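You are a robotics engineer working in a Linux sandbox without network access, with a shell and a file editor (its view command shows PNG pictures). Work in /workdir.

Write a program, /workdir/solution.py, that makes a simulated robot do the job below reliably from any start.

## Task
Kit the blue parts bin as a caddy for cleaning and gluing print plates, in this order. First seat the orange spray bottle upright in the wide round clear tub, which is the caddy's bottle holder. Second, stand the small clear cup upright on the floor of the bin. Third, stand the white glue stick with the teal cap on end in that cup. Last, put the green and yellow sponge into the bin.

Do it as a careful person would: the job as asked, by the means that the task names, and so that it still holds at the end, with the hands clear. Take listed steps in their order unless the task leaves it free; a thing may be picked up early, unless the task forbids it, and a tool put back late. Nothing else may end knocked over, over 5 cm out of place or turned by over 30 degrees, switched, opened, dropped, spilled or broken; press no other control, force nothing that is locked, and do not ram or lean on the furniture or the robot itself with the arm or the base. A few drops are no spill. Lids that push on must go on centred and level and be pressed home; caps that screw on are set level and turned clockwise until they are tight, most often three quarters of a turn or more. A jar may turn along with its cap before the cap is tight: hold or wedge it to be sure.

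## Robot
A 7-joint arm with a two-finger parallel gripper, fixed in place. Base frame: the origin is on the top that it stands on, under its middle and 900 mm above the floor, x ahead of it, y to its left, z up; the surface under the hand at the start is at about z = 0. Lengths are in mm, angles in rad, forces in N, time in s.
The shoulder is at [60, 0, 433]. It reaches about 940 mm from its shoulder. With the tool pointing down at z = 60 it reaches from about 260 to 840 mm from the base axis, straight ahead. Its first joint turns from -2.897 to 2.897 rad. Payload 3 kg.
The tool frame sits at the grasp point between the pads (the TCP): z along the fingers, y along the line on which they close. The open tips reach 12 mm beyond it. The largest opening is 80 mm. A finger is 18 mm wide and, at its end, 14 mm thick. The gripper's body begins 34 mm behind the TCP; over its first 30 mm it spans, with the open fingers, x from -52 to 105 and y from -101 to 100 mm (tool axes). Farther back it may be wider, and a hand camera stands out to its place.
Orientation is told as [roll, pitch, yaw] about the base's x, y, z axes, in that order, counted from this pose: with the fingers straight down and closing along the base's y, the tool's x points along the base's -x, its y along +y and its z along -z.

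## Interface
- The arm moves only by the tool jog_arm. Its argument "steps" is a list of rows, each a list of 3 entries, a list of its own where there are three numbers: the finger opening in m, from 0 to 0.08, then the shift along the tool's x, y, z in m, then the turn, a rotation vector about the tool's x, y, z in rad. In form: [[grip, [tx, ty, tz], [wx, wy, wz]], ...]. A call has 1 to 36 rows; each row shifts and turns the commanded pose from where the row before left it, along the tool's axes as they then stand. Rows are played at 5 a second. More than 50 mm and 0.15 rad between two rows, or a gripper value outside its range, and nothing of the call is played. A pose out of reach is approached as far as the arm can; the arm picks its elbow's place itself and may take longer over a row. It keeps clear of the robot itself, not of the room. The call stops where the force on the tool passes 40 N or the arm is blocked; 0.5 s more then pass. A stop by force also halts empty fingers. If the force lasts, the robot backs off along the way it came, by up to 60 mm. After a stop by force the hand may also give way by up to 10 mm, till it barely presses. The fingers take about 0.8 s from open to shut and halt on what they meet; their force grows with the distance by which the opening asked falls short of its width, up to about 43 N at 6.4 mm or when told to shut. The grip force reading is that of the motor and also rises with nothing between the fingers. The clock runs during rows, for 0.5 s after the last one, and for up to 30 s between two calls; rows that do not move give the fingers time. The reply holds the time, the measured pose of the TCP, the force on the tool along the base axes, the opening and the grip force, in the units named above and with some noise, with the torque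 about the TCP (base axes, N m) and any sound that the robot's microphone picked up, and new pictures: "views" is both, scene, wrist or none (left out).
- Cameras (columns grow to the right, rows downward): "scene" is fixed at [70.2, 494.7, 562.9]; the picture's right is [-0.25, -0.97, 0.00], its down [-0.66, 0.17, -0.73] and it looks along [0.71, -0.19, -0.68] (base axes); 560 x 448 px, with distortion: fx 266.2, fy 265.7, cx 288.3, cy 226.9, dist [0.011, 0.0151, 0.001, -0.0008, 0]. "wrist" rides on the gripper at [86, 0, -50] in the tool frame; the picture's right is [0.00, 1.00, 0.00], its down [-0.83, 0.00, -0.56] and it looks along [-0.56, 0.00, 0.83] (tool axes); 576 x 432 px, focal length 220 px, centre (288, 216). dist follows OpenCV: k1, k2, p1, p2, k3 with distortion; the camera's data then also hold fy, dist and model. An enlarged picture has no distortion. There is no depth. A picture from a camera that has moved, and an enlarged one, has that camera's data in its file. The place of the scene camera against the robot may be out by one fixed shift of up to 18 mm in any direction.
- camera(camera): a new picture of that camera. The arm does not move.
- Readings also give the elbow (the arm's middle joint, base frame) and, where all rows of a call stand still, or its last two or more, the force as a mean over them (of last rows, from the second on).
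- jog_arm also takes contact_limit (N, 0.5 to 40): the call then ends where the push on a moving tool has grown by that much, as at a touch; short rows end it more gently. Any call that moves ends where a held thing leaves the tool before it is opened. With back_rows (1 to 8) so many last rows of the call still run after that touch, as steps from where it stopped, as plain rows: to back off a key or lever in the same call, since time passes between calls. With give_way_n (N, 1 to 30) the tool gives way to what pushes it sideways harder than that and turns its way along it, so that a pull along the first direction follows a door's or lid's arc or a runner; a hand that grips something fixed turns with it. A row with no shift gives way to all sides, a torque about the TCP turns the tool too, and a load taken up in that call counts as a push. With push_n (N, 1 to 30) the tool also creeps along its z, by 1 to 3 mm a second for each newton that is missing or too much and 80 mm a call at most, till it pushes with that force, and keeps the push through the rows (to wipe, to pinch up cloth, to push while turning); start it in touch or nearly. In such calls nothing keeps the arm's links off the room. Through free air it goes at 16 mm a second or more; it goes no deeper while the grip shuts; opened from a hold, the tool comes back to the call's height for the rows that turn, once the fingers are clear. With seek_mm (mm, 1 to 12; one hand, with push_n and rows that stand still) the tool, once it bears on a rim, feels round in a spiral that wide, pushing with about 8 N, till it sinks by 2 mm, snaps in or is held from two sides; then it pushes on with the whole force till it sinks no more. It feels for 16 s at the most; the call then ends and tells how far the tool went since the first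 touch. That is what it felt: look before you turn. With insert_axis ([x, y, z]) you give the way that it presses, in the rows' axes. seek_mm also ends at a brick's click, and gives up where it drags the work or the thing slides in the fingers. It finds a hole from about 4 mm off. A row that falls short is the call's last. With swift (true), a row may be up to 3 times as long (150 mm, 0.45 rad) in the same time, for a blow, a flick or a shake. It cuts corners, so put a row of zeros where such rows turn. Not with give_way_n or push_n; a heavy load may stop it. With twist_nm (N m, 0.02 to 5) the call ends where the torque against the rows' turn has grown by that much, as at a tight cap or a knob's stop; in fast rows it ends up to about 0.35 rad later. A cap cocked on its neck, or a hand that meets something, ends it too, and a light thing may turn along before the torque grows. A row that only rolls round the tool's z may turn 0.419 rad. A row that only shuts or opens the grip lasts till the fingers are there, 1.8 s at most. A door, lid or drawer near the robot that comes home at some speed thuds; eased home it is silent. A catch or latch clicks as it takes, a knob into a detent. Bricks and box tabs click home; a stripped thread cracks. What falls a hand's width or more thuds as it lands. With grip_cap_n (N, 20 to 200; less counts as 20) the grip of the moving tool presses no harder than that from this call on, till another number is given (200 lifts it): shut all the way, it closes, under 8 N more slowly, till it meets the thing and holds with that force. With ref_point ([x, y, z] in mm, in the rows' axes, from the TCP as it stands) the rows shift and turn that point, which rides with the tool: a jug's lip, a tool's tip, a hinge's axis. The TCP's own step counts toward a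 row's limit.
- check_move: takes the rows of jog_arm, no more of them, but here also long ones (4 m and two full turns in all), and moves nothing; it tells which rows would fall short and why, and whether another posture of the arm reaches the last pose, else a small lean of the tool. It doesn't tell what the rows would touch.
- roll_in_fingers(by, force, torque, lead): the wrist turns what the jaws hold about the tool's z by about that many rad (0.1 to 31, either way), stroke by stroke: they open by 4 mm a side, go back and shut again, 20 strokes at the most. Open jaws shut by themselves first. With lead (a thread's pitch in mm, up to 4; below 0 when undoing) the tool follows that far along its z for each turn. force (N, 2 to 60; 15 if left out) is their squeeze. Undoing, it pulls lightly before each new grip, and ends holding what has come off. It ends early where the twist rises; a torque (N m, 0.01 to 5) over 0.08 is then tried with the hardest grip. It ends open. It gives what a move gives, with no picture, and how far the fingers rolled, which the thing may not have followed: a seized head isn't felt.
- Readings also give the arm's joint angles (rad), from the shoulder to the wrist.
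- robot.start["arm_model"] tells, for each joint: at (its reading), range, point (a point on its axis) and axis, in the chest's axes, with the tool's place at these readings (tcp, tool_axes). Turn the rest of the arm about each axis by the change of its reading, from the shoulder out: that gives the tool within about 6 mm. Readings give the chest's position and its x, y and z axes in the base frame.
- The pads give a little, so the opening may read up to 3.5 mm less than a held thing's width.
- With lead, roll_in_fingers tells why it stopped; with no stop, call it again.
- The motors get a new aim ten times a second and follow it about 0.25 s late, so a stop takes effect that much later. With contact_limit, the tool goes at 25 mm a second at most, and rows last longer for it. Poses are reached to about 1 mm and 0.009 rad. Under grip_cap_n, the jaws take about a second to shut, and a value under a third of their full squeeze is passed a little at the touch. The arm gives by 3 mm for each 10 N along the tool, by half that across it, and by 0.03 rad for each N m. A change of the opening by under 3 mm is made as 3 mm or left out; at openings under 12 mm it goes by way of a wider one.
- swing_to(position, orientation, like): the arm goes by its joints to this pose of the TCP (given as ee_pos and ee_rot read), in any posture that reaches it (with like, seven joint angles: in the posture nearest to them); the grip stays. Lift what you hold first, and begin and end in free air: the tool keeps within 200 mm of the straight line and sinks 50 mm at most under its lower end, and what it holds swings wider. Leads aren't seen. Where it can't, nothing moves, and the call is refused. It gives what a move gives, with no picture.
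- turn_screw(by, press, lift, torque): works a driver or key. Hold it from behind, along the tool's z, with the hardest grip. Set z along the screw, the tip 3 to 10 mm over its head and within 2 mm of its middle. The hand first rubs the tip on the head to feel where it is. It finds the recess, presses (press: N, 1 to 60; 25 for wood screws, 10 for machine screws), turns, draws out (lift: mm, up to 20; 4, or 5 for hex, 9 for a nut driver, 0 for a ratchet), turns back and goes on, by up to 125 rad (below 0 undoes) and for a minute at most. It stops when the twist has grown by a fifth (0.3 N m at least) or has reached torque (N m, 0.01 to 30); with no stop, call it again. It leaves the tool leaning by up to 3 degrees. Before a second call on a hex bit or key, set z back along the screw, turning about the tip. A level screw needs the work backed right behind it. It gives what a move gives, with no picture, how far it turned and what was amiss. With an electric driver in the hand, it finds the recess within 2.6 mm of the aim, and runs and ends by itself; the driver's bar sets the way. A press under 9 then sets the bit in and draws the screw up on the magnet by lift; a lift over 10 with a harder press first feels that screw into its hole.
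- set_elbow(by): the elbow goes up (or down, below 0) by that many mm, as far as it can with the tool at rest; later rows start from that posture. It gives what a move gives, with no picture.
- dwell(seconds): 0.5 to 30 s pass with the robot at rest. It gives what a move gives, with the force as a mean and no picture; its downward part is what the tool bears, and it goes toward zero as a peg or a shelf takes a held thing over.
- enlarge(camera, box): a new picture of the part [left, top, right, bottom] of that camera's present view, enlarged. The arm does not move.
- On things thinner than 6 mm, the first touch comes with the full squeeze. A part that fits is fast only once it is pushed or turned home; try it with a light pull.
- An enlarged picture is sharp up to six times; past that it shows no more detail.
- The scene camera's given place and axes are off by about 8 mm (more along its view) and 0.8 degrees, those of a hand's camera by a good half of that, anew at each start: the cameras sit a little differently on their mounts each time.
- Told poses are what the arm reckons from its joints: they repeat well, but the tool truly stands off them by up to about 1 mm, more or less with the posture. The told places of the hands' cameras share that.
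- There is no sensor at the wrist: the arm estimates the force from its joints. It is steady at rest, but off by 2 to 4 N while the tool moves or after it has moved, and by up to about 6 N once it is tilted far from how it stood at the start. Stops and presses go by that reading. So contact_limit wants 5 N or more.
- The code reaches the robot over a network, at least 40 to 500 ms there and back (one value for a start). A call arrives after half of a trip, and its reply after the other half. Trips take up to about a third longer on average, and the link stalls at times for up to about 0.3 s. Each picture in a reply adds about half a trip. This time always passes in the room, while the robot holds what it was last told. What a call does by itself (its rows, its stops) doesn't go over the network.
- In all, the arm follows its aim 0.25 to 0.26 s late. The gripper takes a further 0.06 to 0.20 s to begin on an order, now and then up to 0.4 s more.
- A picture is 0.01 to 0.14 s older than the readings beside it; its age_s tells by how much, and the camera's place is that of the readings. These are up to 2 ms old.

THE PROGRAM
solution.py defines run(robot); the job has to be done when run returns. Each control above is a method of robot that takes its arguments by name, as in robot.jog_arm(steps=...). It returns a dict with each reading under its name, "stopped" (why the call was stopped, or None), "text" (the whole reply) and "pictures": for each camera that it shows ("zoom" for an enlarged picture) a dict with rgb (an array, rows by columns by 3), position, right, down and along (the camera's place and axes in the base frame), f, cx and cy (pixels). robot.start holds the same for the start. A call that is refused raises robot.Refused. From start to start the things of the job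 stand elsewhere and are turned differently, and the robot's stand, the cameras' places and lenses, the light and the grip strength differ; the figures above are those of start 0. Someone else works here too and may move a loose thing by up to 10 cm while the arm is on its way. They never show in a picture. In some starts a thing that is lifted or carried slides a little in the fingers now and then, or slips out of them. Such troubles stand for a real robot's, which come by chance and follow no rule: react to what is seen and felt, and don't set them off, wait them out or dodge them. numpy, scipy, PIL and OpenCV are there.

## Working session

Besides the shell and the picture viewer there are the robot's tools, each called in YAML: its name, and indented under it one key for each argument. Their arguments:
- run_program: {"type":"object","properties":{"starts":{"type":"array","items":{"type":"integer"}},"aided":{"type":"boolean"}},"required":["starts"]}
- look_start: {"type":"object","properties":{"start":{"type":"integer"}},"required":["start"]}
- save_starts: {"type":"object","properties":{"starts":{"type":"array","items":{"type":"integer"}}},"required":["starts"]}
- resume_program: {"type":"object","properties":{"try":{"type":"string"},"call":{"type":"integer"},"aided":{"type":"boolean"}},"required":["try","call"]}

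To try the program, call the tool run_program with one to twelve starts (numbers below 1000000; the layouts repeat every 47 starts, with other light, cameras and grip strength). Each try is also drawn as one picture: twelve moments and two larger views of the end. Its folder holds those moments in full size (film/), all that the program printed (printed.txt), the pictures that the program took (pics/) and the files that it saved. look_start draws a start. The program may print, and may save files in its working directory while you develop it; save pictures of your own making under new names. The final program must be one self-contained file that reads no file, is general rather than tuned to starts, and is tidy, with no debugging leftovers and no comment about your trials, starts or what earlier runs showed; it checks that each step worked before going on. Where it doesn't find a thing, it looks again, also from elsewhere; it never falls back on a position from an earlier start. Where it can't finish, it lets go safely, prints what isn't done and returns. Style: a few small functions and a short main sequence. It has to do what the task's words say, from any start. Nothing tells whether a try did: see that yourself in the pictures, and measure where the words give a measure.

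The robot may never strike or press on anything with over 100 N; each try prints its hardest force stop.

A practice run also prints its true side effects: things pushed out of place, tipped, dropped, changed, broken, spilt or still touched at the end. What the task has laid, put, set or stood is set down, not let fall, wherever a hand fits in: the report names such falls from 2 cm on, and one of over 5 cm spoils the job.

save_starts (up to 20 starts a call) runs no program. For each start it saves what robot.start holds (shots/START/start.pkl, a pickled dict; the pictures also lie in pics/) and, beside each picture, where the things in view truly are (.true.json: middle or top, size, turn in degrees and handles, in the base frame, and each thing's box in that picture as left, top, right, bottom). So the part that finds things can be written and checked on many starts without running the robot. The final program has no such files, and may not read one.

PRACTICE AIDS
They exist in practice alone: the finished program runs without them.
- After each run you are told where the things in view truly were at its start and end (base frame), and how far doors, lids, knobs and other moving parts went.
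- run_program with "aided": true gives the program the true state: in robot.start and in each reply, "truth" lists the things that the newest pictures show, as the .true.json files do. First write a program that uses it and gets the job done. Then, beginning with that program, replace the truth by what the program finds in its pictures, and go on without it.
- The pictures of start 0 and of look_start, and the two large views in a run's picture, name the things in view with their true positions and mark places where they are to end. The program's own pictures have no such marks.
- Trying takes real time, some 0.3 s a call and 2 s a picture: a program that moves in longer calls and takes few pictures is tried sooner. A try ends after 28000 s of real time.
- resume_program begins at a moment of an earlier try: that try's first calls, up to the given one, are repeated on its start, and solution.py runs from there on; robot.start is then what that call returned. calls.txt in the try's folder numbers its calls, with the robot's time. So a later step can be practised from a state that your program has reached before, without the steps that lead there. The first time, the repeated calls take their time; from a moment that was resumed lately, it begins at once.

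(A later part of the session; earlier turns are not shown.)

run_program:
  starts: [10]
  aided: true

```text
start 10: the program ran to its end; ended at 372 s after 240 calls; force stops 0; side effects: sponge is still touched; picture: runs/009_start10/film.png
truly, at the start (base frame, mm): alcohol spray bottle middle [279.0, 188.0, 112.0], turned -112.0 degrees; sample tub middle [636.0, 212.0, 45.0], turned -135.0 degrees; rinsing cup middle [488.0, 515.0, 43.0], turned 106.0 degrees; glue stick middle [233.0, 245.0, 49.0], turned 53.0 degrees; sponge middle [437.0, 255.0, 16.0]; parts bin middle [672.0, 248.0, 63.0], turned -45.0 degrees; small spray bottle trigger middle [290.0, 216.0, 180.0], turned to -0.0 degrees (shut 0.0, open 20.0); chick figurine middle [532.0, 289.0, 20.0], turned -105.0 degrees; sanding block middle [424.0, 113.0, 15.0], turned -47.0 degrees; fox figurine middle [563.0, 327.0, 25.0], turned -145.0 degrees; penguin figurine middle [606.0, 368.0, 27.0], turned -115.0 degrees
truly, at the end (base frame, mm): alcohol spray bottle middle [635.0, 203.0, 120.0], turned 120.0 degrees; sample tub middle [636.0, 212.0, 45.0], turned -135.0 degrees; rinsing cup middle [698.0, 316.0, 47.0], turned -180.0 degrees; sample bin top [672.0, 248.0, 4.0], turned -45.0 degrees; glue stick middle [703.0, 311.0, 57.0], turned 81.0 degrees; sponge middle [718.0, 255.0, 245.0]; parts bin middle [672.0, 248.0, 63.0], turned -45.0 degrees; small spray bottle trigger middle [651.0, 177.0, 188.0], turned to -0.0 degrees (shut 0.0, open 20.0); gnome figurine middle [648.0, 405.0, 37.0], turned -150.0 degrees; penguin figurine middle [606.0, 368.0, 27.0], turned -115.0 degrees; fox figurine middle [563.0, 327.0, 25.0], turned -145.0 degrees; owl figurine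 middle [684.0, 446.0, 30.0], turned -125.0 degrees; chick figurine middle [532.0, 289.0, 20.0], turned -105.0 degrees; scrap tin middle [661.0, 32.0, 30.0], turned -135.0 degrees; print offcut middle [652.0, 50.0, 9.0], turned -135.0 degrees; large printer plug middle [1013.0, 105.0, 128.0], turned -135.0 degrees
truly, parts that move: small spray bottle trigger turns from 0 (shut) to 20 (open) degrees: -0 at the start, -0 to -0 on the way, -0 at the end; kitchen scale tare button slides from 0 (shut) to 2 (open) mm: -0 at the start, -0 to -0 on the way, -0 at the end
solution.py:583: UserWarning: Gimbal lock detected. Setting third angle to zero since it is not possible to uniquely determine all angles.
  transfer(arm, eyes, thing, goals, lift)
solution.py:540: UserWarning: Gimbal lock detected. Setting third angle to zero since it is not possible to uniquely determine all angles.
  eyes.look(thing, "carried")
solution.py:520: UserWarning: Gimbal lock detected. Setting third angle to zero since it is not possible to uniquely determine all angles.
  eyes.look(thing, "down")
solution.py:522: UserWarning: Gimbal lock detected. Setting third angle to zero since it is not possible to uniquely determine all angles.
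  eyes.look(thing, "let go")
solution.py:525: UserWarning: Gimbal lock detected. Setting third angle to zero since it is not possible to uniquely determine all angles.
  eyes.look(thing, "after")
solution.py:491: UserWarning: Gimbal lock detected. Setting third angle to zero since it is not possible to uniquely determine all angles.
  if apart(eyes.look(thing, "hover"), planned) > 3:
solution.py:494: UserWarning: Gimbal lock detected. Setting third angle to zero since it is not possible to uniquely determine all angles.
  if apart(eyes.look(thing, "near"), planned) > 3:
solution.py:500: UserWarning: Gimbal lock detected. Setting third angle to zero since it is not possible to uniquely determine all angles.
  if apart(eyes.look(thing, "at"), planned) > 3:
solution.py:537: UserWarning: Gimbal lock detected. Setting third angle to zero since it is not possible to uniquely determine all angles.
  eyes.look(thing, "lifted")
```

```bash
cd /workdir; cat /tmp/bash_jobs.1000/90bb37b5eb57/stdout | cut -c1-200; echo; grep -v "   jog" runs/009_start10/log.txt | cut -c1-170; grep -E "STOP|TEXT" runs/009_start10/log.txt | cut -c1-400
```

```text
0: spr(28.3/29.0) cup(29.5/13.9) glu(29.8/11.2) spo(1.7/-1.0) stg14.7 spo(29.2/10.1)
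1: spr(29.8/29.8) cup(29.8/13.9) glu(28.4/3.8) stg17.3 glu(29.8/11.2) spo(24.8/-1.0) stg13.6 spo(29.2/9.5)
2: spr(29.8/29.8) cup(29.8/13.9) glu(29.3/11.2) spo(1.7/-1.0) stg11.3 spo(29.8/6.7)
3: spr(29.8/29.8) cup(29.8/13.9) glu(27.7/10.7) spo(-1.0/-1.0) stg11.7 spo(29.4/6.6)
4: spr(28.5/28.2) cup(29.8/13.9) glu(24.5/11.1) spo(23.8/-1.0) stg14.7 spo(29.2/10.1)
5: spr(29.8/29.8) cup(8.0/1.9) stg17.2 cup(29.5/11.2) glu(28.4/2.1) stg15.7 glu(29.3/9.6) spo(28.1/-1.0) stg11.7 spo(29.5/6.7)
6: spr(27.4/28.3) cup(29.8/13.9) glu(28.3/6.1) spo(20.8/-1.0) stg13.8 spo(29.1/8.9)
7: spr(29.8/29.8) cup(29.8/13.9) glu(13.3/9.9) spo(1.7/-1.0) stg13.1 spo(29.5/8.4)
8: spr(29.8/29.8) cup(29.8/13.9) glu(29.5/11.2) spo(-1.0/-1.0) stg14.7 spo(29.2/10.1)
9: spr(29.8/29.8) cup(29.8/13.9) glu(29.5/11.1) spo(29.0/-1.0) stg15.0 spo(29.1/10.1)
10: spr(28.6/28.2) cup(29.8/13.9) glu(29.5/11.1) spo(28.2/-1.0) stg15.0 spo(29.1/10.1)
11: spr(29.8/29.8) cup(-1.0/1.7) stg16.8 cup(29.5/11.2) glu(22.5/9.6) spo(29.4/-1.0) stg11.9 spo(29.4/6.7)
12: spr(29.8/29.8) cup(29.8/13.9) glu(28.3/8.2) spo(-1.0/-1.0) stg13.5 spo(29.2/8.9)
13: spr(29.8/29.8) cup(29.8/13.9) glu(29.5/11.2) spo(-1.0/-1.0) stg14.7 spo(29.2/10.1)
14: spr(29.8/29.8) cup(29.8/13.9) glu(26.6/6.1) spo(27.3/-1.0) stg14.0 spo(29.2/8.9)
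15: spr(29.8/29.8) cup(-1.0/13.9) stg19.7 cup(29.8/13.9) glu(15.7/10.7) spo(-1.0/-1.0) stg7.3 spo(29.8/6.6)
16: spr(29.5/29.4) cup(8.0/8.1) glu(29.1/9.9) spo(-1.0/-1.0) stg12.9 spo(29.2/8.3)
17: spr(29.8/29.8) cup(-1.0/13.9) stg19.4 cup(29.8/13.9) glu(29.3/10.7) spo(28.1/-1.0) stg12.9 spo(29.4/8.2)
18: spr(29.8/29.8) cup(29.8/13.9) glu(25.6/9.9) spo(28.9/-1.0) stg14.1 spo(29.2/9.5)
19: spr(29.8/29.8) cup(29.6/13.9) glu(29.8/11.2) spo(-1.0/-1.0) stg14.1 spo(29.2/9.5)
20: spr(29.8/29.8) cup(29.5/11.2) glu(29.0/9.6) spo(1.7/-1.0) stg13.0 spo(29.8/8.0)
21: spr(29.8/29.8) cup(-1.0/1.7) stg16.5 cup(29.5/11.2) glu(27.6/9.6) spo(-1.0/-1.0) stg11.4 spo(29.5/6.7)
22: spr(29.8/29.8) cup(29.8/13.9) glu(29.5/11.2) spo(26.2/-1.0) stg14.6 spo(29.1/9.5)
23: spr(29.8/29.8) cup(11.2/11.2) glu(29.8/11.1) spo(29.8/-1.0) stg14.8 spo(29.1/9.8)
24: spr(29.8/29.8) cup(-1.0/13.9) stg19.0 cup(29.8/13.9) glu(11.1/10.7) spo(1.7/-1.0) stg10.9 spo(29.5/6.6)
25: spr(29.8/29.8) cup(29.8/13.9) glu(28.8/11.1) spo(29.2/-1.0) stg14.7 spo(29.2/10.1)
26: spr(29.8/29.8) cup(9.7/11.3) glu(29.0/11.1) spo(-1.0/-1.0) stg14.3 spo(29.2/9.8)
27: spr(29.8/29.8) cup(29.8/13.9) glu(29.4/11.2) spo(-1.0/-1.0) stg7.3 spo(29.8/6.7)
28: spr(26.5/27.4) cup(29.8/13.9) glu(29.8/11.2) spo(29.7/-1.0) stg15.2 spo(29.2/10.1)
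29: spr(29.8/29.8) cup(29.8/13.9) glu(29.3/11.2) spo(-1.0/-1.0) stg11.7 spo(29.8/6.7)
30: spr(-1.0/29.8) stg-1.0 STUCK
31: spr(29.8/29.8) cup(29.8/13.9) glu(29.1/11.2) spo(-1.0/-1.0) stg14.7 spo(29.2/10.1)
32: spr(29.8/29.8) cup(29.8/13.9) glu(29.7/11.2) spo(-1.0/-1.0) stg14.3 spo(29.1/9.5)
33: spr(28.2/28.2) cup(29.8/13.9) glu(29.8/11.2) spo(29.5/-1.0) stg14.7 spo(29.2/10.1)
34: spr(29.8/29.8) cup(29.8/13.9) glu(29.8/11.2) spo(29.6/-1.0) stg14.3 spo(29.2/9.5)
35: spr(29.8/29.8) cup(-1.0/-1.0) stg15.9 cup(29.5/11.2) glu(29.1/9.6) spo(-1.0/-1.0) stg12.6 spo(29.8/8.0)
36: spr(29.8/29.8) cup(29.8/13.9) glu(29.8/11.2) spo(26.9/-1.0) stg14.6 spo(29.1/9.5)
37: spr(29.8/29.8) cup(12.4/2.0) stg19.9 cup(29.8/13.9) glu(23.5/6.1) spo(-1.0/-1.0) stg13.0 spo(29.5/8.4)
38: spr(27.5/26.6) cup(29.8/13.9) glu(28.1/6.1) spo(27.9/-1.0) stg13.5 spo(29.2/8.9)
39: spr(29.8/29.8) cup(29.8/13.9) glu(29.0/11.2) spo(28.6/-1.0) stg14.4 spo(29.1/9.5)
40: spr(29.8/29.8) cup(29.8/13.9) glu(29.8/11.2) spo(-1.0/-1.0) stg14.7 spo(29.2/10.1)
41: spr(29.8/29.8) cup(24.9/2.0) stg19.9 cup(29.8/13.9) glu(24.6/9.9) spo(-1.0/-1.0) stg13.0 spo(29.5/8.4)
42: spr(29.8/29.8) cup(-1.0/13.9) stg19.6 cup(29.8/13.9) glu(29.8/11.2) spo(26.3/-1.0) stg14.1 spo(29.2/9.5)
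43: spr(29.3/29.4) cup(29.8/13.9) glu(29.3/11.1) spo(-1.0/-1.0) stg14.1 spo(29.2/9.5)
44: spr(29.8/29.8) cup(29.8/13.9) glu(29.8/11.2) spo(-1.0/-1.0) stg14.7 spo(29.2/10.1)
45: spr(29.8/29.8) cup(29.8/13.9) glu(29.5/11.2) spo(29.3/-1.0) stg14.6 spo(29.1/9.5)
46: spr(29.8/29.8) cup(29.8/13.9) glu(29.8/11.2) spo(18.1/-1.0) stg14.1 spo(29.2/9.5)

plan spray bottle take 28.6 leave 29.8 direct 28.6 28.2 10
  grasp [0.0, 0.0, 207.0] rpy[180.0, -18.0, 180.0] goal in bin [-1.3, -55.7, 7.0] rpy[0.0, 0.0, -15.0] True
   travel err 0.5 model [[-0.15  1.01 -0.32]]
look hover spray bottle [276.2, 181.0, 0.0] rpy[0.0, 0.0, 68.0] tilt 0 shift 0.0
look near spray bottle [276.2, 181.0, 0.0] rpy[0.0, 0.0, 68.0] tilt 0 shift 0.0
look at spray bottle [276.2, 181.0, 0.0] rpy[0.0, 0.0, 68.0] tilt 0 shift 0.0
GRIP spray bottle 24.0
look lifted spray bottle [276.2, 181.0, 30.0] rpy[0.0, 0.0, 68.0] tilt 0 shift 30.0
   travel err 0.7 model [[0.34 1.1  1.15]]
look carried spray bottle [632.2, 209.5, 157.0] rpy[0.0, 0.0, -60.0] tilt 0 shift 379.1
set down spray bottle [631.7, 209.5, 214.0] rpy[180.0, -18.0, 120.0] short by 0.0 room [95.1 95.1]
look down spray bottle [631.2, 209.5, 8.0] rpy[0.0, 0.0, -60.0] tilt 0 shift 149.0
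look let go spray bottle [631.2, 209.5, 8.0] rpy[0.0, 0.0, -60.0] tilt 0 shift 0.0
   travel err 0.7 model [[0.35 1.06 1.13]]
look after spray bottle [631.2, 209.5, 8.0] rpy[0.0, 0.0, -60.0] tilt 0 shift 0.0
plan cup take 29.8 leave 13.9 direct 29.8 13.9 0
  grasp [0.0, 34.5, 82.0] rpy[180.0, 0.0, 180.0] goal in bin [-31.0, 69.0, 4.0] rpy[0.0, 0.0, -135.0] True
   travel err 0.7 model [[ 0.    0.65 -0.94]]
look hover cup [488.0, 515.0, 0.0] rpy[0.0, 0.0, 106.0] tilt 0 shift 0.0
look near cup [488.0, 515.0, 0.0] rpy[0.0, 0.0, 106.0] tilt 0 shift 0.0
look at cup [488.0, 515.0, 0.0] rpy[0.0, 0.0, 106.0] tilt 0 shift 0.0
GRIP cup 3.5
look lifted cup [484.0, 514.0, 25.0] rpy[0.0, 0.0, 106.0] tilt 4 shift 25.3
   travel err 0.9 model [[ 0.    0.88 -2.72]]
look carried cup [699.0, 315.0, 147.0] rpy[0.0, 0.0, 180.0] tilt 4 shift 317.3
set down cup [698.9, 284.2, 86.0] rpy[180.0, 0.0, 0.0] short by 7.0 room [-5. 10.]
look down cup [698.0, 314.0, 5.0] rpy[0.0, 0.0, 180.0] tilt 4 shift 142.0
look let go cup [698.0, 316.0, 4.0] rpy[0.0, 0.0, -180.0] tilt 0 shift 2.2
   travel err 0.9 model [[ 0.    0.84 -2.72]]
look after cup [698.0, 316.0, 4.0] rpy[0.0, 0.0, -180.0] tilt 0 shift 0.0
plan glue stick take 29.5 leave 11.2 direct 29.5 11.2 5
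  grasp [0.0, 0.0, 96.0] rpy[180.0, -5.0, -0.0] goal in bin [-23.7, 66.5, 7.0] rpy[0.0, 0.0, -30.0] True
   travel err 0.6 model [[-0.06  0.32 -0.17]]
look hover glue stick [233.0, 245.0, 0.0] rpy[0.0, 0.0, 53.0] tilt 0 shift 0.0
look near glue stick [233.0, 245.0, 0.0] rpy[0.0, 0.0, 53.0] tilt 0 shift 0.0
look at glue stick [233.0, 245.0, 0.0] rpy[0.0, 0.0, 53.0] tilt 0 shift 0.0
GRIP glue stick 24.1
look lifted glue stick [234.0, 245.0, 30.0] rpy[0.0, 0.0, 53.0] tilt 0 shift 30.0
   travel err 0.7 model [[-0.1   0.97 -1.3 ]]
look carried glue stick [702.0, 311.0, 156.0] rpy[0.0, 0.0, 81.0] tilt 0 shift 489.1
set down glue stick [702.2, 311.8, 103.0] rpy[-180.0, -5.0, -75.0] short by 0.0 room [2.9 8.2]
look down glue stick [702.0, 311.0, 8.0] rpy[0.0, 0.0, 81.0] tilt 0 shift 148.0
look let go glue stick [703.0, 311.0, 8.0] rpy[0.0, 0.0, 81.0] tilt 0 shift 1.0
   travel err 0.5 model [[-0.11  0.94 -1.3 ]]
look after glue stick [703.0, 311.0, 8.0] rpy[0.0, 0.0, 81.0] tilt 0 shift 0.0
plan sponge take 29.0 leave 9.9 direct 28.2 -1.0 0
  staged 14.9 3 18.3 18.3 12.8
  grasp [30.0, 0.0, 7.0] rpy[180.0, 10.0, -0.0] goal in bin [-290.0, -100.0, 45.0] rpy[-30.0, -90.0, 0.0] False
   travel err 1.3 model [[-0.27 -0.14  0.05]]
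look hover sponge [437.0, 255.0, 16.0] rpy[0.0, 0.0, -138.2] tilt None shift 0.0
look near sponge [437.0, 255.0, 16.0] rpy[0.0, 0.0, -138.2] tilt None shift 0.0
look at sponge [437.0, 255.0, 16.0] rpy[0.0, 0.0, -138.2] tilt None shift 0.0
GRIP sponge 24.2
look lifted sponge [438.0, 255.0, 42.0] rpy[0.0, 0.0, -130.4] tilt None shift 26.0
   travel err 0.6 model [[-0.73  1.96 -0.47]]
look carried sponge [397.0, 378.0, 194.0] rpy[-75.3, -90.0, 0.0] tilt None shift 199.8
set down sponge [394.4, 389.1, 75.0] rpy[-180.0, -80.0, -75.0] short by 0.0 room [99. 99.]
look down sponge [397.0, 378.0, 46.0] rpy[-74.7, -90.0, 0.0] tilt None shift 148.0
look let go sponge [397.0, 378.0, 48.0] rpy[-74.4, -90.0, 0.0] tilt None shift 2.0
   travel err 0.7 model [[-0.73  1.95 -0.45]]
look after sponge [397.0, 377.0, 177.0] rpy[-75.1, -90.0, 0.0] tilt None shift 129.0
plan sponge take 29.8 leave 9.9 direct 29.2 9.9 15
  grasp [44.0, 0.0, 0.0] rpy[-90.0, 0.0, 100.0] goal in bin [32.0, 35.0, 49.0] rpy[-60.0, -90.0, 0.0] True
   travel err 0.5 model [[ 0.11  0.95 -2.66]]
look hover sponge [371.0, 369.0, 297.0] rpy[0.0, 0.0, -165.2] tilt None shift 123.0
plan sponge take 29.8 leave 9.9 direct 23.5 9.9 16
  grasp [44.0, 0.0, 0.0] rpy[90.0, -0.0, -100.0] goal in bin [32.0, 35.0, 49.0] rpy[120.0, -90.0, 0.0] True
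   travel err 0.7 model [[ 0.77  2.44 -0.93]]
look hover sponge [394.0, 403.0, 386.0] rpy[0.0, 0.0, 105.9] tilt None shift 98.0
plan sponge take 29.8 leave 9.9 direct 22.5 9.9 16
  grasp [44.0, 0.0, 0.0] rpy[90.0, -0.0, -100.0] goal in bin [32.0, 35.0, 49.0] rpy[120.0, -90.0, 0.0] True
   travel err 0.5 model [[-0.98  2.59 -2.48]]
look hover sponge [359.0, 425.0, 476.0] rpy[0.0, 0.0, -163.3] tilt None shift 99.0
plan sponge take 29.8 leave 9.9 direct 29.8 -1.0 0
  staged 15.5 7 28.0 24.2 12.8
  grasp [30.0, 0.0, 7.0] rpy[180.0, 30.0, 0.0] goal in bin [-290.0, 0.0, 45.0] rpy[-30.0, -90.0, 0.0] False
   travel err 0.8 model [[ 0.28  2.   -2.56]]
look hover sponge [467.0, 457.0, 33.0] rpy[0.0, 0.0, -158.7] tilt None shift 457.1
plan sponge take 29.8 leave 9.9 direct 29.8 -1.0 0
  staged 15.3 5 25.9 22.0 12.8
  grasp [30.0, 0.0, 7.0] rpy[180.0, 20.0, 0.0] goal in bin [-290.0, -150.0, 45.0] rpy[-45.0, -90.0, 0.0] False
   travel err 0.9 model [[ 0.16  1.09 -2.82]]
look hover sponge [467.0, 457.0, 33.0] rpy[0.0, 0.0, -158.7] tilt None shift 0.0
look near sponge [467.0, 457.0, 33.0] rpy[0.0, 0.0, -158.7] tilt None shift 0.0
look at sponge [467.0, 457.0, 33.0] rpy[0.0, 0.0, -158.7] tilt None shift 0.0
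GRIP sponge 12.2
look lifted sponge [467.0, 456.0, 62.0] rpy[0.0, 0.0, -158.4] tilt None shift 29.0
   travel err 0.6 model [[-0.47  1.86 -0.32]]
look carried sponge [361.0, 346.0, 195.0] rpy[179.1, -90.0, 0.0] tilt None shift 202.5
set down sponge [360.9, 354.0, 75.0] rpy[-180.0, -70.0, -90.0] short by 0.0 room [99. 99.]
look down sponge [361.0, 347.0, 46.0] rpy[180.0, -90.0, 0.0] tilt None shift 149.0
look let go sponge [362.0, 347.0, 48.0] rpy[179.1, -90.0, 0.0] tilt None shift 2.2
   travel err 0.5 model [[-0.47  1.84 -0.31]]
look after sponge [362.0, 347.0, 48.0] rpy[179.1, -90.0, 0.0] tilt None shift 0.0
plan sponge take 29.8 leave 9.9 direct 28.7 9.2 11
  grasp [44.0, 0.0, 0.0] rpy[-90.0, 0.0, 95.0] goal in bin [32.0, 35.0, 49.0] rpy[-60.0, -90.0, 0.0] True
   travel err 0.7 model [[ 0.21  0.27 -0.89]]
look hover sponge [362.0, 347.0, 48.0] rpy[179.1, -90.0, 0.0] tilt None shift 0.0
look near sponge [362.0, 347.0, 48.0] rpy[179.1, -90.0, 0.0] tilt None shift 0.0
look at sponge [362.0, 347.0, 48.0] rpy[179.1, -90.0, 0.0] tilt None shift 0.0
GRIP sponge 10.7
look lifted sponge [363.0, 348.0, 76.0] rpy[179.1, -90.0, 0.0] tilt None shift 28.0
   travel err 0.3 model [[ 0.06  1.02 -2.56]]
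look carried sponge [719.0, 252.0, 197.0] rpy[-105.6, -90.0, 0.0] tilt None shift 388.1
set down sponge [719.4, 250.1, 93.0] rpy[180.0, 5.0, -15.0] short by 2.0 room [0.1 6.8]
look down sponge [719.0, 251.0, 51.0] rpy[-105.6, -90.0, 0.0] tilt None shift 146.0
look let go sponge [719.0, 252.0, 52.0] rpy[-105.6, -90.0, 0.0] tilt None shift 1.4
   travel err 0.3 model [[ 0.06  0.99 -2.56]]
look after sponge [718.0, 255.0, 164.0] rpy[-105.5, -90.0, 0.0] tilt None shift 112.0
   travel err 0.4 model [[ 0.06  1.12 -2.55]]
look end bin [672.0, 248.0, 0.0] rpy[0.0, 0.0, -45.0] tilt 0 shift 0.0
END spray bottle [-1.6, -56.0, 8.0] rpy[0.0, 0.0, -15.0] 0
END tub [0.0, -50.9, 4.0] rpy[0.0, 0.0, -90.0] 0
END cup [-29.7, 66.5, 4.0] rpy[0.0, 0.0, -135.0] 0
END glue stick [-22.6, 66.5, 8.0] rpy[0.0, 0.0, 126.0] 0
END sponge [28.3, 36.8, 245.0] rpy[-59.4, -90.0, 0.0] None
END bin [0.0, 0.0, 0.0] rpy[0.0, 0.0, 0.0] 0
   jog 1 {'grip_cap_n': 200} t=13.8 p=[276.6, 180.8, 207.0] r=[0.0, 0.316, 1.187] F=[-1.1, -1.7, 2.2] w=24.0 ff=29.9 q=[0.76, -0.13, -0.02, 2.9, -0.22, 0.68, -0.25] TEXT mean force: [-1.12, -1.42, 2.11]
   jog 2 {} t=14.9 p=[276.6, 180.8, 207.0] r=[0.0, 0.316, 1.187] F=[-1.0, -2.0, 2.7] w=24.0 ff=30.6 q=[0.76, -0.13, -0.02, 2.9, -0.22, 0.68, -0.25] TEXT mean force: [-1.02, -1.67, 2.25]
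   jog 1 {'grip_cap_n': 200} t=36.5 p=[631.6, 209.6, 213.9] r=[0.0, 0.316, -1.049] F=[-0.3, -2.4, 2.0] w=31.0 ff=0.0 q=[0.48, 0.53, -0.2, 1.91, 0.56, 0.86, 0.95] TEXT mean force: [-0.38, -2.35, 1.72]
   jog 2 {} t=37.5 p=[631.6, 209.6, 213.9] r=[0.0, 0.316, -1.049] F=[-0.3, -2.5, 2.3] w=31.0 ff=0.1 q=[0.48, 0.53, -0.2, 1.91, 0.56, 0.86, 0.95] TEXT mean force: [-0.29, -2.45, 2.06]
   jog 1 {'grip_cap_n': 20} t=63.7 p=[454.8, 505.6, 84.1] r=[-0.007, -0.003, 1.845] F=[-1.7, -2.1, 5.9] w=3.5 ff=18.1 q=[0.75, 0.85, 0.16, 1.78, -0.24, 0.52, -0.78] TEXT mean force: [-0.77, -1.4, 3.67]
   jog 2 {} t=64.7 p=[454.9, 505.7, 84.1] r=[-0.007, -0.003, 1.845] F=[-1.5, -2.0, 5.7] w=3.5 ff=17.6 q=[0.75, 0.85, 0.16, 1.78, -0.24, 0.52, -0.78] TEXT mean force: [-1.59, -1.99, 5.82]
   jog 1 {'grip_cap_n': 200} t=84.6 p=[698.1, 284.0, 93.3] r=[0.007, -0.002, -3.136] F=[-0.4, -1.7, 2.0] w=6.7 ff=0.0 q=[0.23, 0.98, 0.22, 1.5, -0.3, 0.7, -2.56] TEXT mean force: [-0.41, -1.68, 1.92]
   jog 2 {} t=85.6 p=[698.2, 284.0, 93.3] r=[0.007, -0.002, -3.136] F=[-0.5, -1.6, 2.1] w=6.7 ff=0.0 q=[0.23, 0.98, 0.22, 1.5, -0.3, 0.7, -2.56] TEXT mean force: [-0.43, -1.6, 1.98]
   jog 1 {'grip_cap_n': 25} t=108.4 p=[233.7, 245.4, 95.8] r=[-0.005, 0.084, 1.19] F=[-0.9, -0.8, 3.6] w=24.1 ff=22.7 q=[0.8, 0.37, -0.04, 2.82, -0.86, 0.03, 0.44] TEXT mean force: [-0.86, -0.89, 3.62]
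   jog 2 {} t=109.5 p=[233.7, 245.4, 95.8] r=[-0.005, 0.084, 1.19] F=[-1.0, -0.9, 3.5] w=24.1 ff=23.0 q=[0.8, 0.37, -0.04, 2.82, -0.86, 0.03, 0.44] TEXT mean force: [-0.86, -0.9, 3.82]
   jog 1 {'grip_cap_n': 200} t=131.2 p=[702.3, 311.4, 102.0] r=[0.0, 0.085, 1.833] F=[-0.6, -2.0, 1.3] w=29.9 ff=0.1 q=[0.29, 1.01, 0.23, 1.4, -0.39, 0.8, -1.14] TEXT mean force: [-0.9, -2.01, 2.92]
   jog 2 {} t=132.2 p=[702.4, 311.4, 102.2] r=[0.0, 0.085, 1.833] F=[-0.6, -1.9, 1.4] w=29.9 ff=0.1 q=[0.29, 1.01, 0.23, 1.4, -0.39, 0.8, -1.14] TEXT mean force: [-0.64, -1.97, 1.3]
   jog 1 {'grip_cap_n': 20} t=162.1 p=[414.8, 234.4, 23.2] r=[0.0, -0.173, 0.73] F=[-1.9, -0.7, 2.7] w=26.0 ff=14.3 q=[0.59, 0.77, -0.06, 2.52, -0.23, -0.32, 0.04] TEXT mean force: [-2.09, -0.56, 1.88]
   jog 2 {} t=163.1 p=[414.7, 234.5, 23.6] r=[0.0, -0.175, 0.73] F=[-1.5, -0.5, 2.5] w=24.2 ff=15.9 q=[0.59, 0.77, -0.06, 2.52, -0.23, -0.32, 0.04] TEXT mean force: [-1.76, -0.65, 2.54]
   jog 1 {'grip_cap_n': 200} t=187.2 p=[394.2, 388.9, 74.9] r=[0.005, 1.396, 1.841] F=[-2.9, -2.2, 2.3] w=64.6 ff=0.1 q=[0.88, 1.31, 0.38, 1.24, -1.01, 2.05, -0.27] TEXT mean force: [-2.18, -1.96, 3.62]
   jog 2 {} t=188.2 p=[394.2, 388.9, 74.9] r=[0.005, 1.396, 1.841] F=[-2.9, -2.1, 2.5] w=64.6 ff=0.1 q=[0.88, 1.31, 0.38, 1.24, -1.01, 2.05, -0.27] TEXT mean force: [-2.88, -2.17, 2.29]
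   jog 31 {} t=262.3 p=[387.5, 434.4, 572.8] r=[0.005, -0.525, -2.855] F=[1.3, -1.4, 0.7] w=78.5 ff=0.0 q=[0.39, 0.31, 0.53, 1.32, 0.16, 1.98, -2.47] TEXT heard: thud
   jog 1 {'grip_cap_n': 20} t=285.9 p=[494.4, 467.4, 40.0] r=[0.008, -0.349, -2.768] F=[0.3, -0.8, 1.2] w=13.0 ff=14.8 q=[0.52, 1.11, 0.34, 1.4, -0.23, 1.01, -2.63] TEXT mean force: [0.14, -0.88, 1.24]
   jog 2 {} t=286.9 p=[494.4, 467.5, 40.1] r=[0.008, -0.349, -2.768] F=[0.4, -0.8, 1.3] w=12.2 ff=15.5 q=[0.52, 1.11, 0.34, 1.4, -0.23, 1.01, -2.63] TEXT mean force: [0.25, -0.89, 1.29]
   jog 1 {'grip_cap_n': 200} t=313.1 p=[361.5, 354.0, 74.5] r=[0.012, 1.223, 1.578] F=[-2.9, -1.5, 3.9] w=64.6 ff=0.0 q=[1.04, 1.09, 0.04, 1.5, -0.49, 1.73, -0.24] TEXT mean force: [-2.92, -1.42, 4.23]
   jog 2 {} t=314.2 p=[361.5, 354.0, 74.6] r=[0.012, 1.223, 1.578] F=[-2.8, -1.4, 3.8] w=64.6 ff=0.0 q=[1.04, 1.09, 0.04, 1.5, -0.49, 1.73, -0.24] TEXT mean force: [-2.92, -1.42, 3.86]
   jog 1 {'grip_cap_n': 20} t=341.1 p=[362.0, 347.3, 92.2] r=[0.0, -0.087, 1.555] F=[-0.5, -1.3, 1.5] w=11.5 ff=14.6 q=[0.75, 0.53, 0.1, 2.49, 0.12, 0.06, -0.83] TEXT mean force: [-0.52, -1.28, 1.32]
   jog 2 {} t=342.2 p=[362.0, 347.3, 92.3] r=[0.0, -0.087, 1.555] F=[-0.5, -1.3, 1.5] w=10.7 ff=17.2 q=[0.75, 0.53, 0.1, 2.49, 0.12, 0.06, -0.83] TEXT mean force: [-0.55, -1.28, 1.39]
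   jog 1 {'grip_cap_n': 200} t=362.1 p=[718.9, 250.1, 95.5] r=[-0.005, -0.089, 2.874] F=[-0.8, -1.1, 4.3] w=36.7 ff=0.1 q=[0.38, 1.0, -0.03, 1.4, 0.12, 0.82, -2.6] TEXT mean force: [-0.71, -0.95, 4.57]
   jog 2 {} t=363.1 p=[718.9, 250.1, 95.5] r=[-0.005, -0.089, 2.874] F=[-0.6, -1.0, 4.3] w=36.7 ff=0.1 q=[0.38, 1.0, -0.03, 1.4, 0.12, 0.82, -2.6] TEXT mean force: [-0.72, -1.03, 4.24]
```

```bash
cd /workdir && cat build.sh && wc -l dev/*.py && cat dev/p1_geom.py dev/p0_log.py
```

```text
#!/bin/bash
cd /workdir; cat dev/p1_geom.py dev/p0_log.py dev/p2_plan.py dev/p3_$1.py dev/p4_job.py > solution.py
   47 dev/base.py
   22 dev/e1.py
   24 dev/e2.py
   15 dev/e3.py
   25 dev/e4.py
   23 dev/kin.py
   16 dev/p0_log.py
  144 dev/p1_geom.py
  186 dev/p2_plan.py
   35 dev/p3_truth.py
  209 dev/p4_job.py
  746 total
"""Kit the parts bin as a caddy: bottle in the tub, cup on the floor, glue stick in the cup, sponge.

Lengths are in mm, angles in degrees unless named otherwise, and poses are 4x4 matrices in the
base frame. A grasp is the pose of the tool in the frame of the thing that it holds.
"""
from dataclasses import dataclass, field

import cv2
import numpy as np
from scipy.optimize import least_squares, minimize
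from scipy.spatial.transform import Rotation


class Stuck(Exception):
    """A step cannot be finished."""


# ---------------------------------------------------------------- geometry

def pose(x=0.0, y=0.0, z=0.0, yaw=0.0, pitch=0.0, roll=0.0):
    matrix = np.eye(4)
    matrix[:3, :3] = Rotation.from_euler("xyz", [roll, pitch, yaw], degrees=True).as_matrix()
    matrix[:3, 3] = x, y, z
    return matrix


def moved(frame, points):
    return np.asarray(points, float) @ frame[:3, :3].T + frame[:3, 3]


def raised(frame, height):
    return pose(z=height) @ frame


def apart(a, b):
    return np.linalg.norm(a[:3, 3] - b[:3, 3])


def dot(a, b):
    return (a * b).sum(-1, keepdims=True)


def unit(v):
    return v / (np.linalg.norm(v, axis=-1, keepdims=True) + 1e-9)


def ring(z, rx, ry=None, x=0.0, count=24):
    angle = np.linspace(0, 2 * np.pi, count, endpoint=False)
    return np.c_[x + rx * np.cos(angle), (ry or rx) * np.sin(angle), np.full(count, z)]


def rings(*levels):
    return np.vstack([ring(*level) for level in levels])


def slab(profile, half_width):
    """Corners of an (x, z) profile drawn out to both sides along y."""
    return np.array([(x, y, z) for x, z in profile for y in (-half_width, half_width)], float)


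def block(xs, ys, zs):
    return np.array([(x, y, z) for x in xs for y in ys for z in zs], float)


def outline(corners, spacing):
    """Evenly spaced points round the convex hull of 2D points."""
    hull = cv2.convexHull(np.float32(corners))[:, 0]
    hull = np.vstack([hull, hull[:1]])
    way = np.r_[0, np.linalg.norm(np.diff(hull, axis=0), axis=1).cumsum()]
    at = np.arange(0, way[-1], spacing)
    return np.c_[np.interp(at, way, hull[:, 0]), np.interp(at, way, hull[:, 1])]


def skirt(corners):
    """Points on the curtain that hangs from a convex part: what a descending hand must miss."""
    edge = outline(corners[:, :2], 8)
    top = corners[:, 2].max()
    return np.vstack([np.c_[edge, np.full(len(edge), z)] for z in np.arange(top, top / 3, -16)])


# ---------------------------------------------------------------- the things

DOWN = pose(pitch=180)
SPINS = np.array([pose(yaw=yaw) for yaw in range(0, 360, 15)])


def grasps(point, leans):
    """Grasps that close along the y of `point`, lean toward its x, with the camera on either side."""
    return [point @ pose(pitch=lean) @ pose(yaw=flip) @ DOWN for lean in leans for flip in (0, 180)]


@dataclass
class Grip:
    """One way to hold a thing: the grasps, the width held, the opening to come with, the squeeze."""
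    grasps: list
    width: float
    opening: float
    force: float


@dataclass(eq=False)
class Thing:
    """Convex parts as (colour, corners), grips, turns that leave it the same, its standing pose."""
    name: str
    parts: list
    grips: list = field(default_factory=list)
    twins: np.ndarray = field(default_factory=lambda: SPINS[:1])
    standing: np.ndarray = field(default_factory=pose)

    @property
    def corners(self):
        return np.vstack([corners for _, corners in self.parts])


LEANS = (0, 5, -5, 10, -10, 18, -18, 26, -26, 35, -35, 45, -45)

BOTTLE = Thing("spray bottle", [
    ("orange", rings((0, 38, 23), (10, 42, 26), (95, 42, 26), (135, 15))),
    ("orange", rings((135, 14), (152, 17), (175, 17))),
    ("orange", slab([(56, 199), (56, 219), (42, 219), (42, 199)], 9)),
    ("orange", slab([(32, 192), (42, 192), (48, 170), (46, 150), (41, 150)], 6)),
    ("white", slab([(-42, 180), (-33, 212), (-22, 220), (43, 225), (43, 197), (-20, 186)], 13))],
    [Grip(grasps(pose(z=207), LEANS[:9]) + grasps(pose(z=214), LEANS[9:11])
          + grasps(pose(x=-14, z=208), (-35, -45, -55)), 26, 64, 200)])
CUP = Thing("cup", [("clear", rings((0, 29), (85, 35.5)))],
            [Grip(grasps(pose(y=34.5, z=82), LEANS), 2, 30, 20)], SPINS)
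GLUE = Thing("glue stick", [("white", rings((0, 12), (60, 12))), ("teal", rings((60, 12.3), (97, 12.3)))],
             [Grip(grasps(pose(z=96), LEANS), 24.5, 56, 25)], SPINS)
SPONGE = Thing("sponge", [("yellow", block((-45, 45), (-30, 30), (-16, 9))),
                          ("green", block((-45, 45), (-30, 30), (9, 16)))],
               [Grip(grasps(pose(x=30, z=7), (0, 10, 20, 30)), 60, 78, 20),
                Grip([grasp for y in (0, -17, 17)
                      for grasp in grasps(pose(44, y, pitch=90) @ pose(yaw=90), LEANS[:5])], 32, 56, 20)],
               np.array([pose(), pose(yaw=180)]), pose(z=45, pitch=-90))
TUB = Thing("tub", [("clear", rings((0, 50), (82, 55)))], twins=SPINS)
BIN = Thing("bin", [("blue", block((-75, -72), (-117, 117), (0, 125))),
                    ("blue", block((72, 75), (-117, 117), (0, 125))),
                    ("blue", block((-75, 75), (114, 117), (0, 125))),
                    ("blue", block((-75, 75), (-117, -114), (0, 76)))],
            [Grip([grasp for x in (-73.5, 73.5) for y in (-85, -55, -25)
                   for grasp in grasps(pose(x, y, 117, yaw=90), (0,))], 3, 26, 30)])
BIN_FLOOR, CUP_FLOOR, TUB_FLOOR = 4, 3, 3


# ---------------------------------------------------------------- DEV
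import pickle, time
SHOTS = []
def log(*a):
    out = []
    for v in a:
        if isinstance(v, dict) and "ee_pos" in v:
            out.append(f"t={v['time']} p={v['ee_pos']} r={v['ee_rot']} F={v['force']} w={v['width']} ff={v['finger_force']} q={np.round(v['joint angles'],2).tolist()}" + (f" STOP {v['stopped']}" if v['stopped'] else ""))
            extra = [l for l in v["text"].split("\n") if l.split(":")[0] not in ("time","ee_pos","ee_rot","force","ft_torque","width","finger_force","joint angles","elbow","chest position","chest axes") and not l.startswith("joints allow") and l != v['stopped']]
            if extra: out.append("TEXT " + " | ".join(extra))
        else: out.append(str(v))
    with open("log.txt", "a") as f: f.write(" ".join(out) + "\n")
def fmt(T):
    return f"{T[:3,3].round(1).tolist()} rpy{Rotation.from_matrix(T[:3,:3]).as_euler('xyz',degrees=True).round(1).tolist()}"
```

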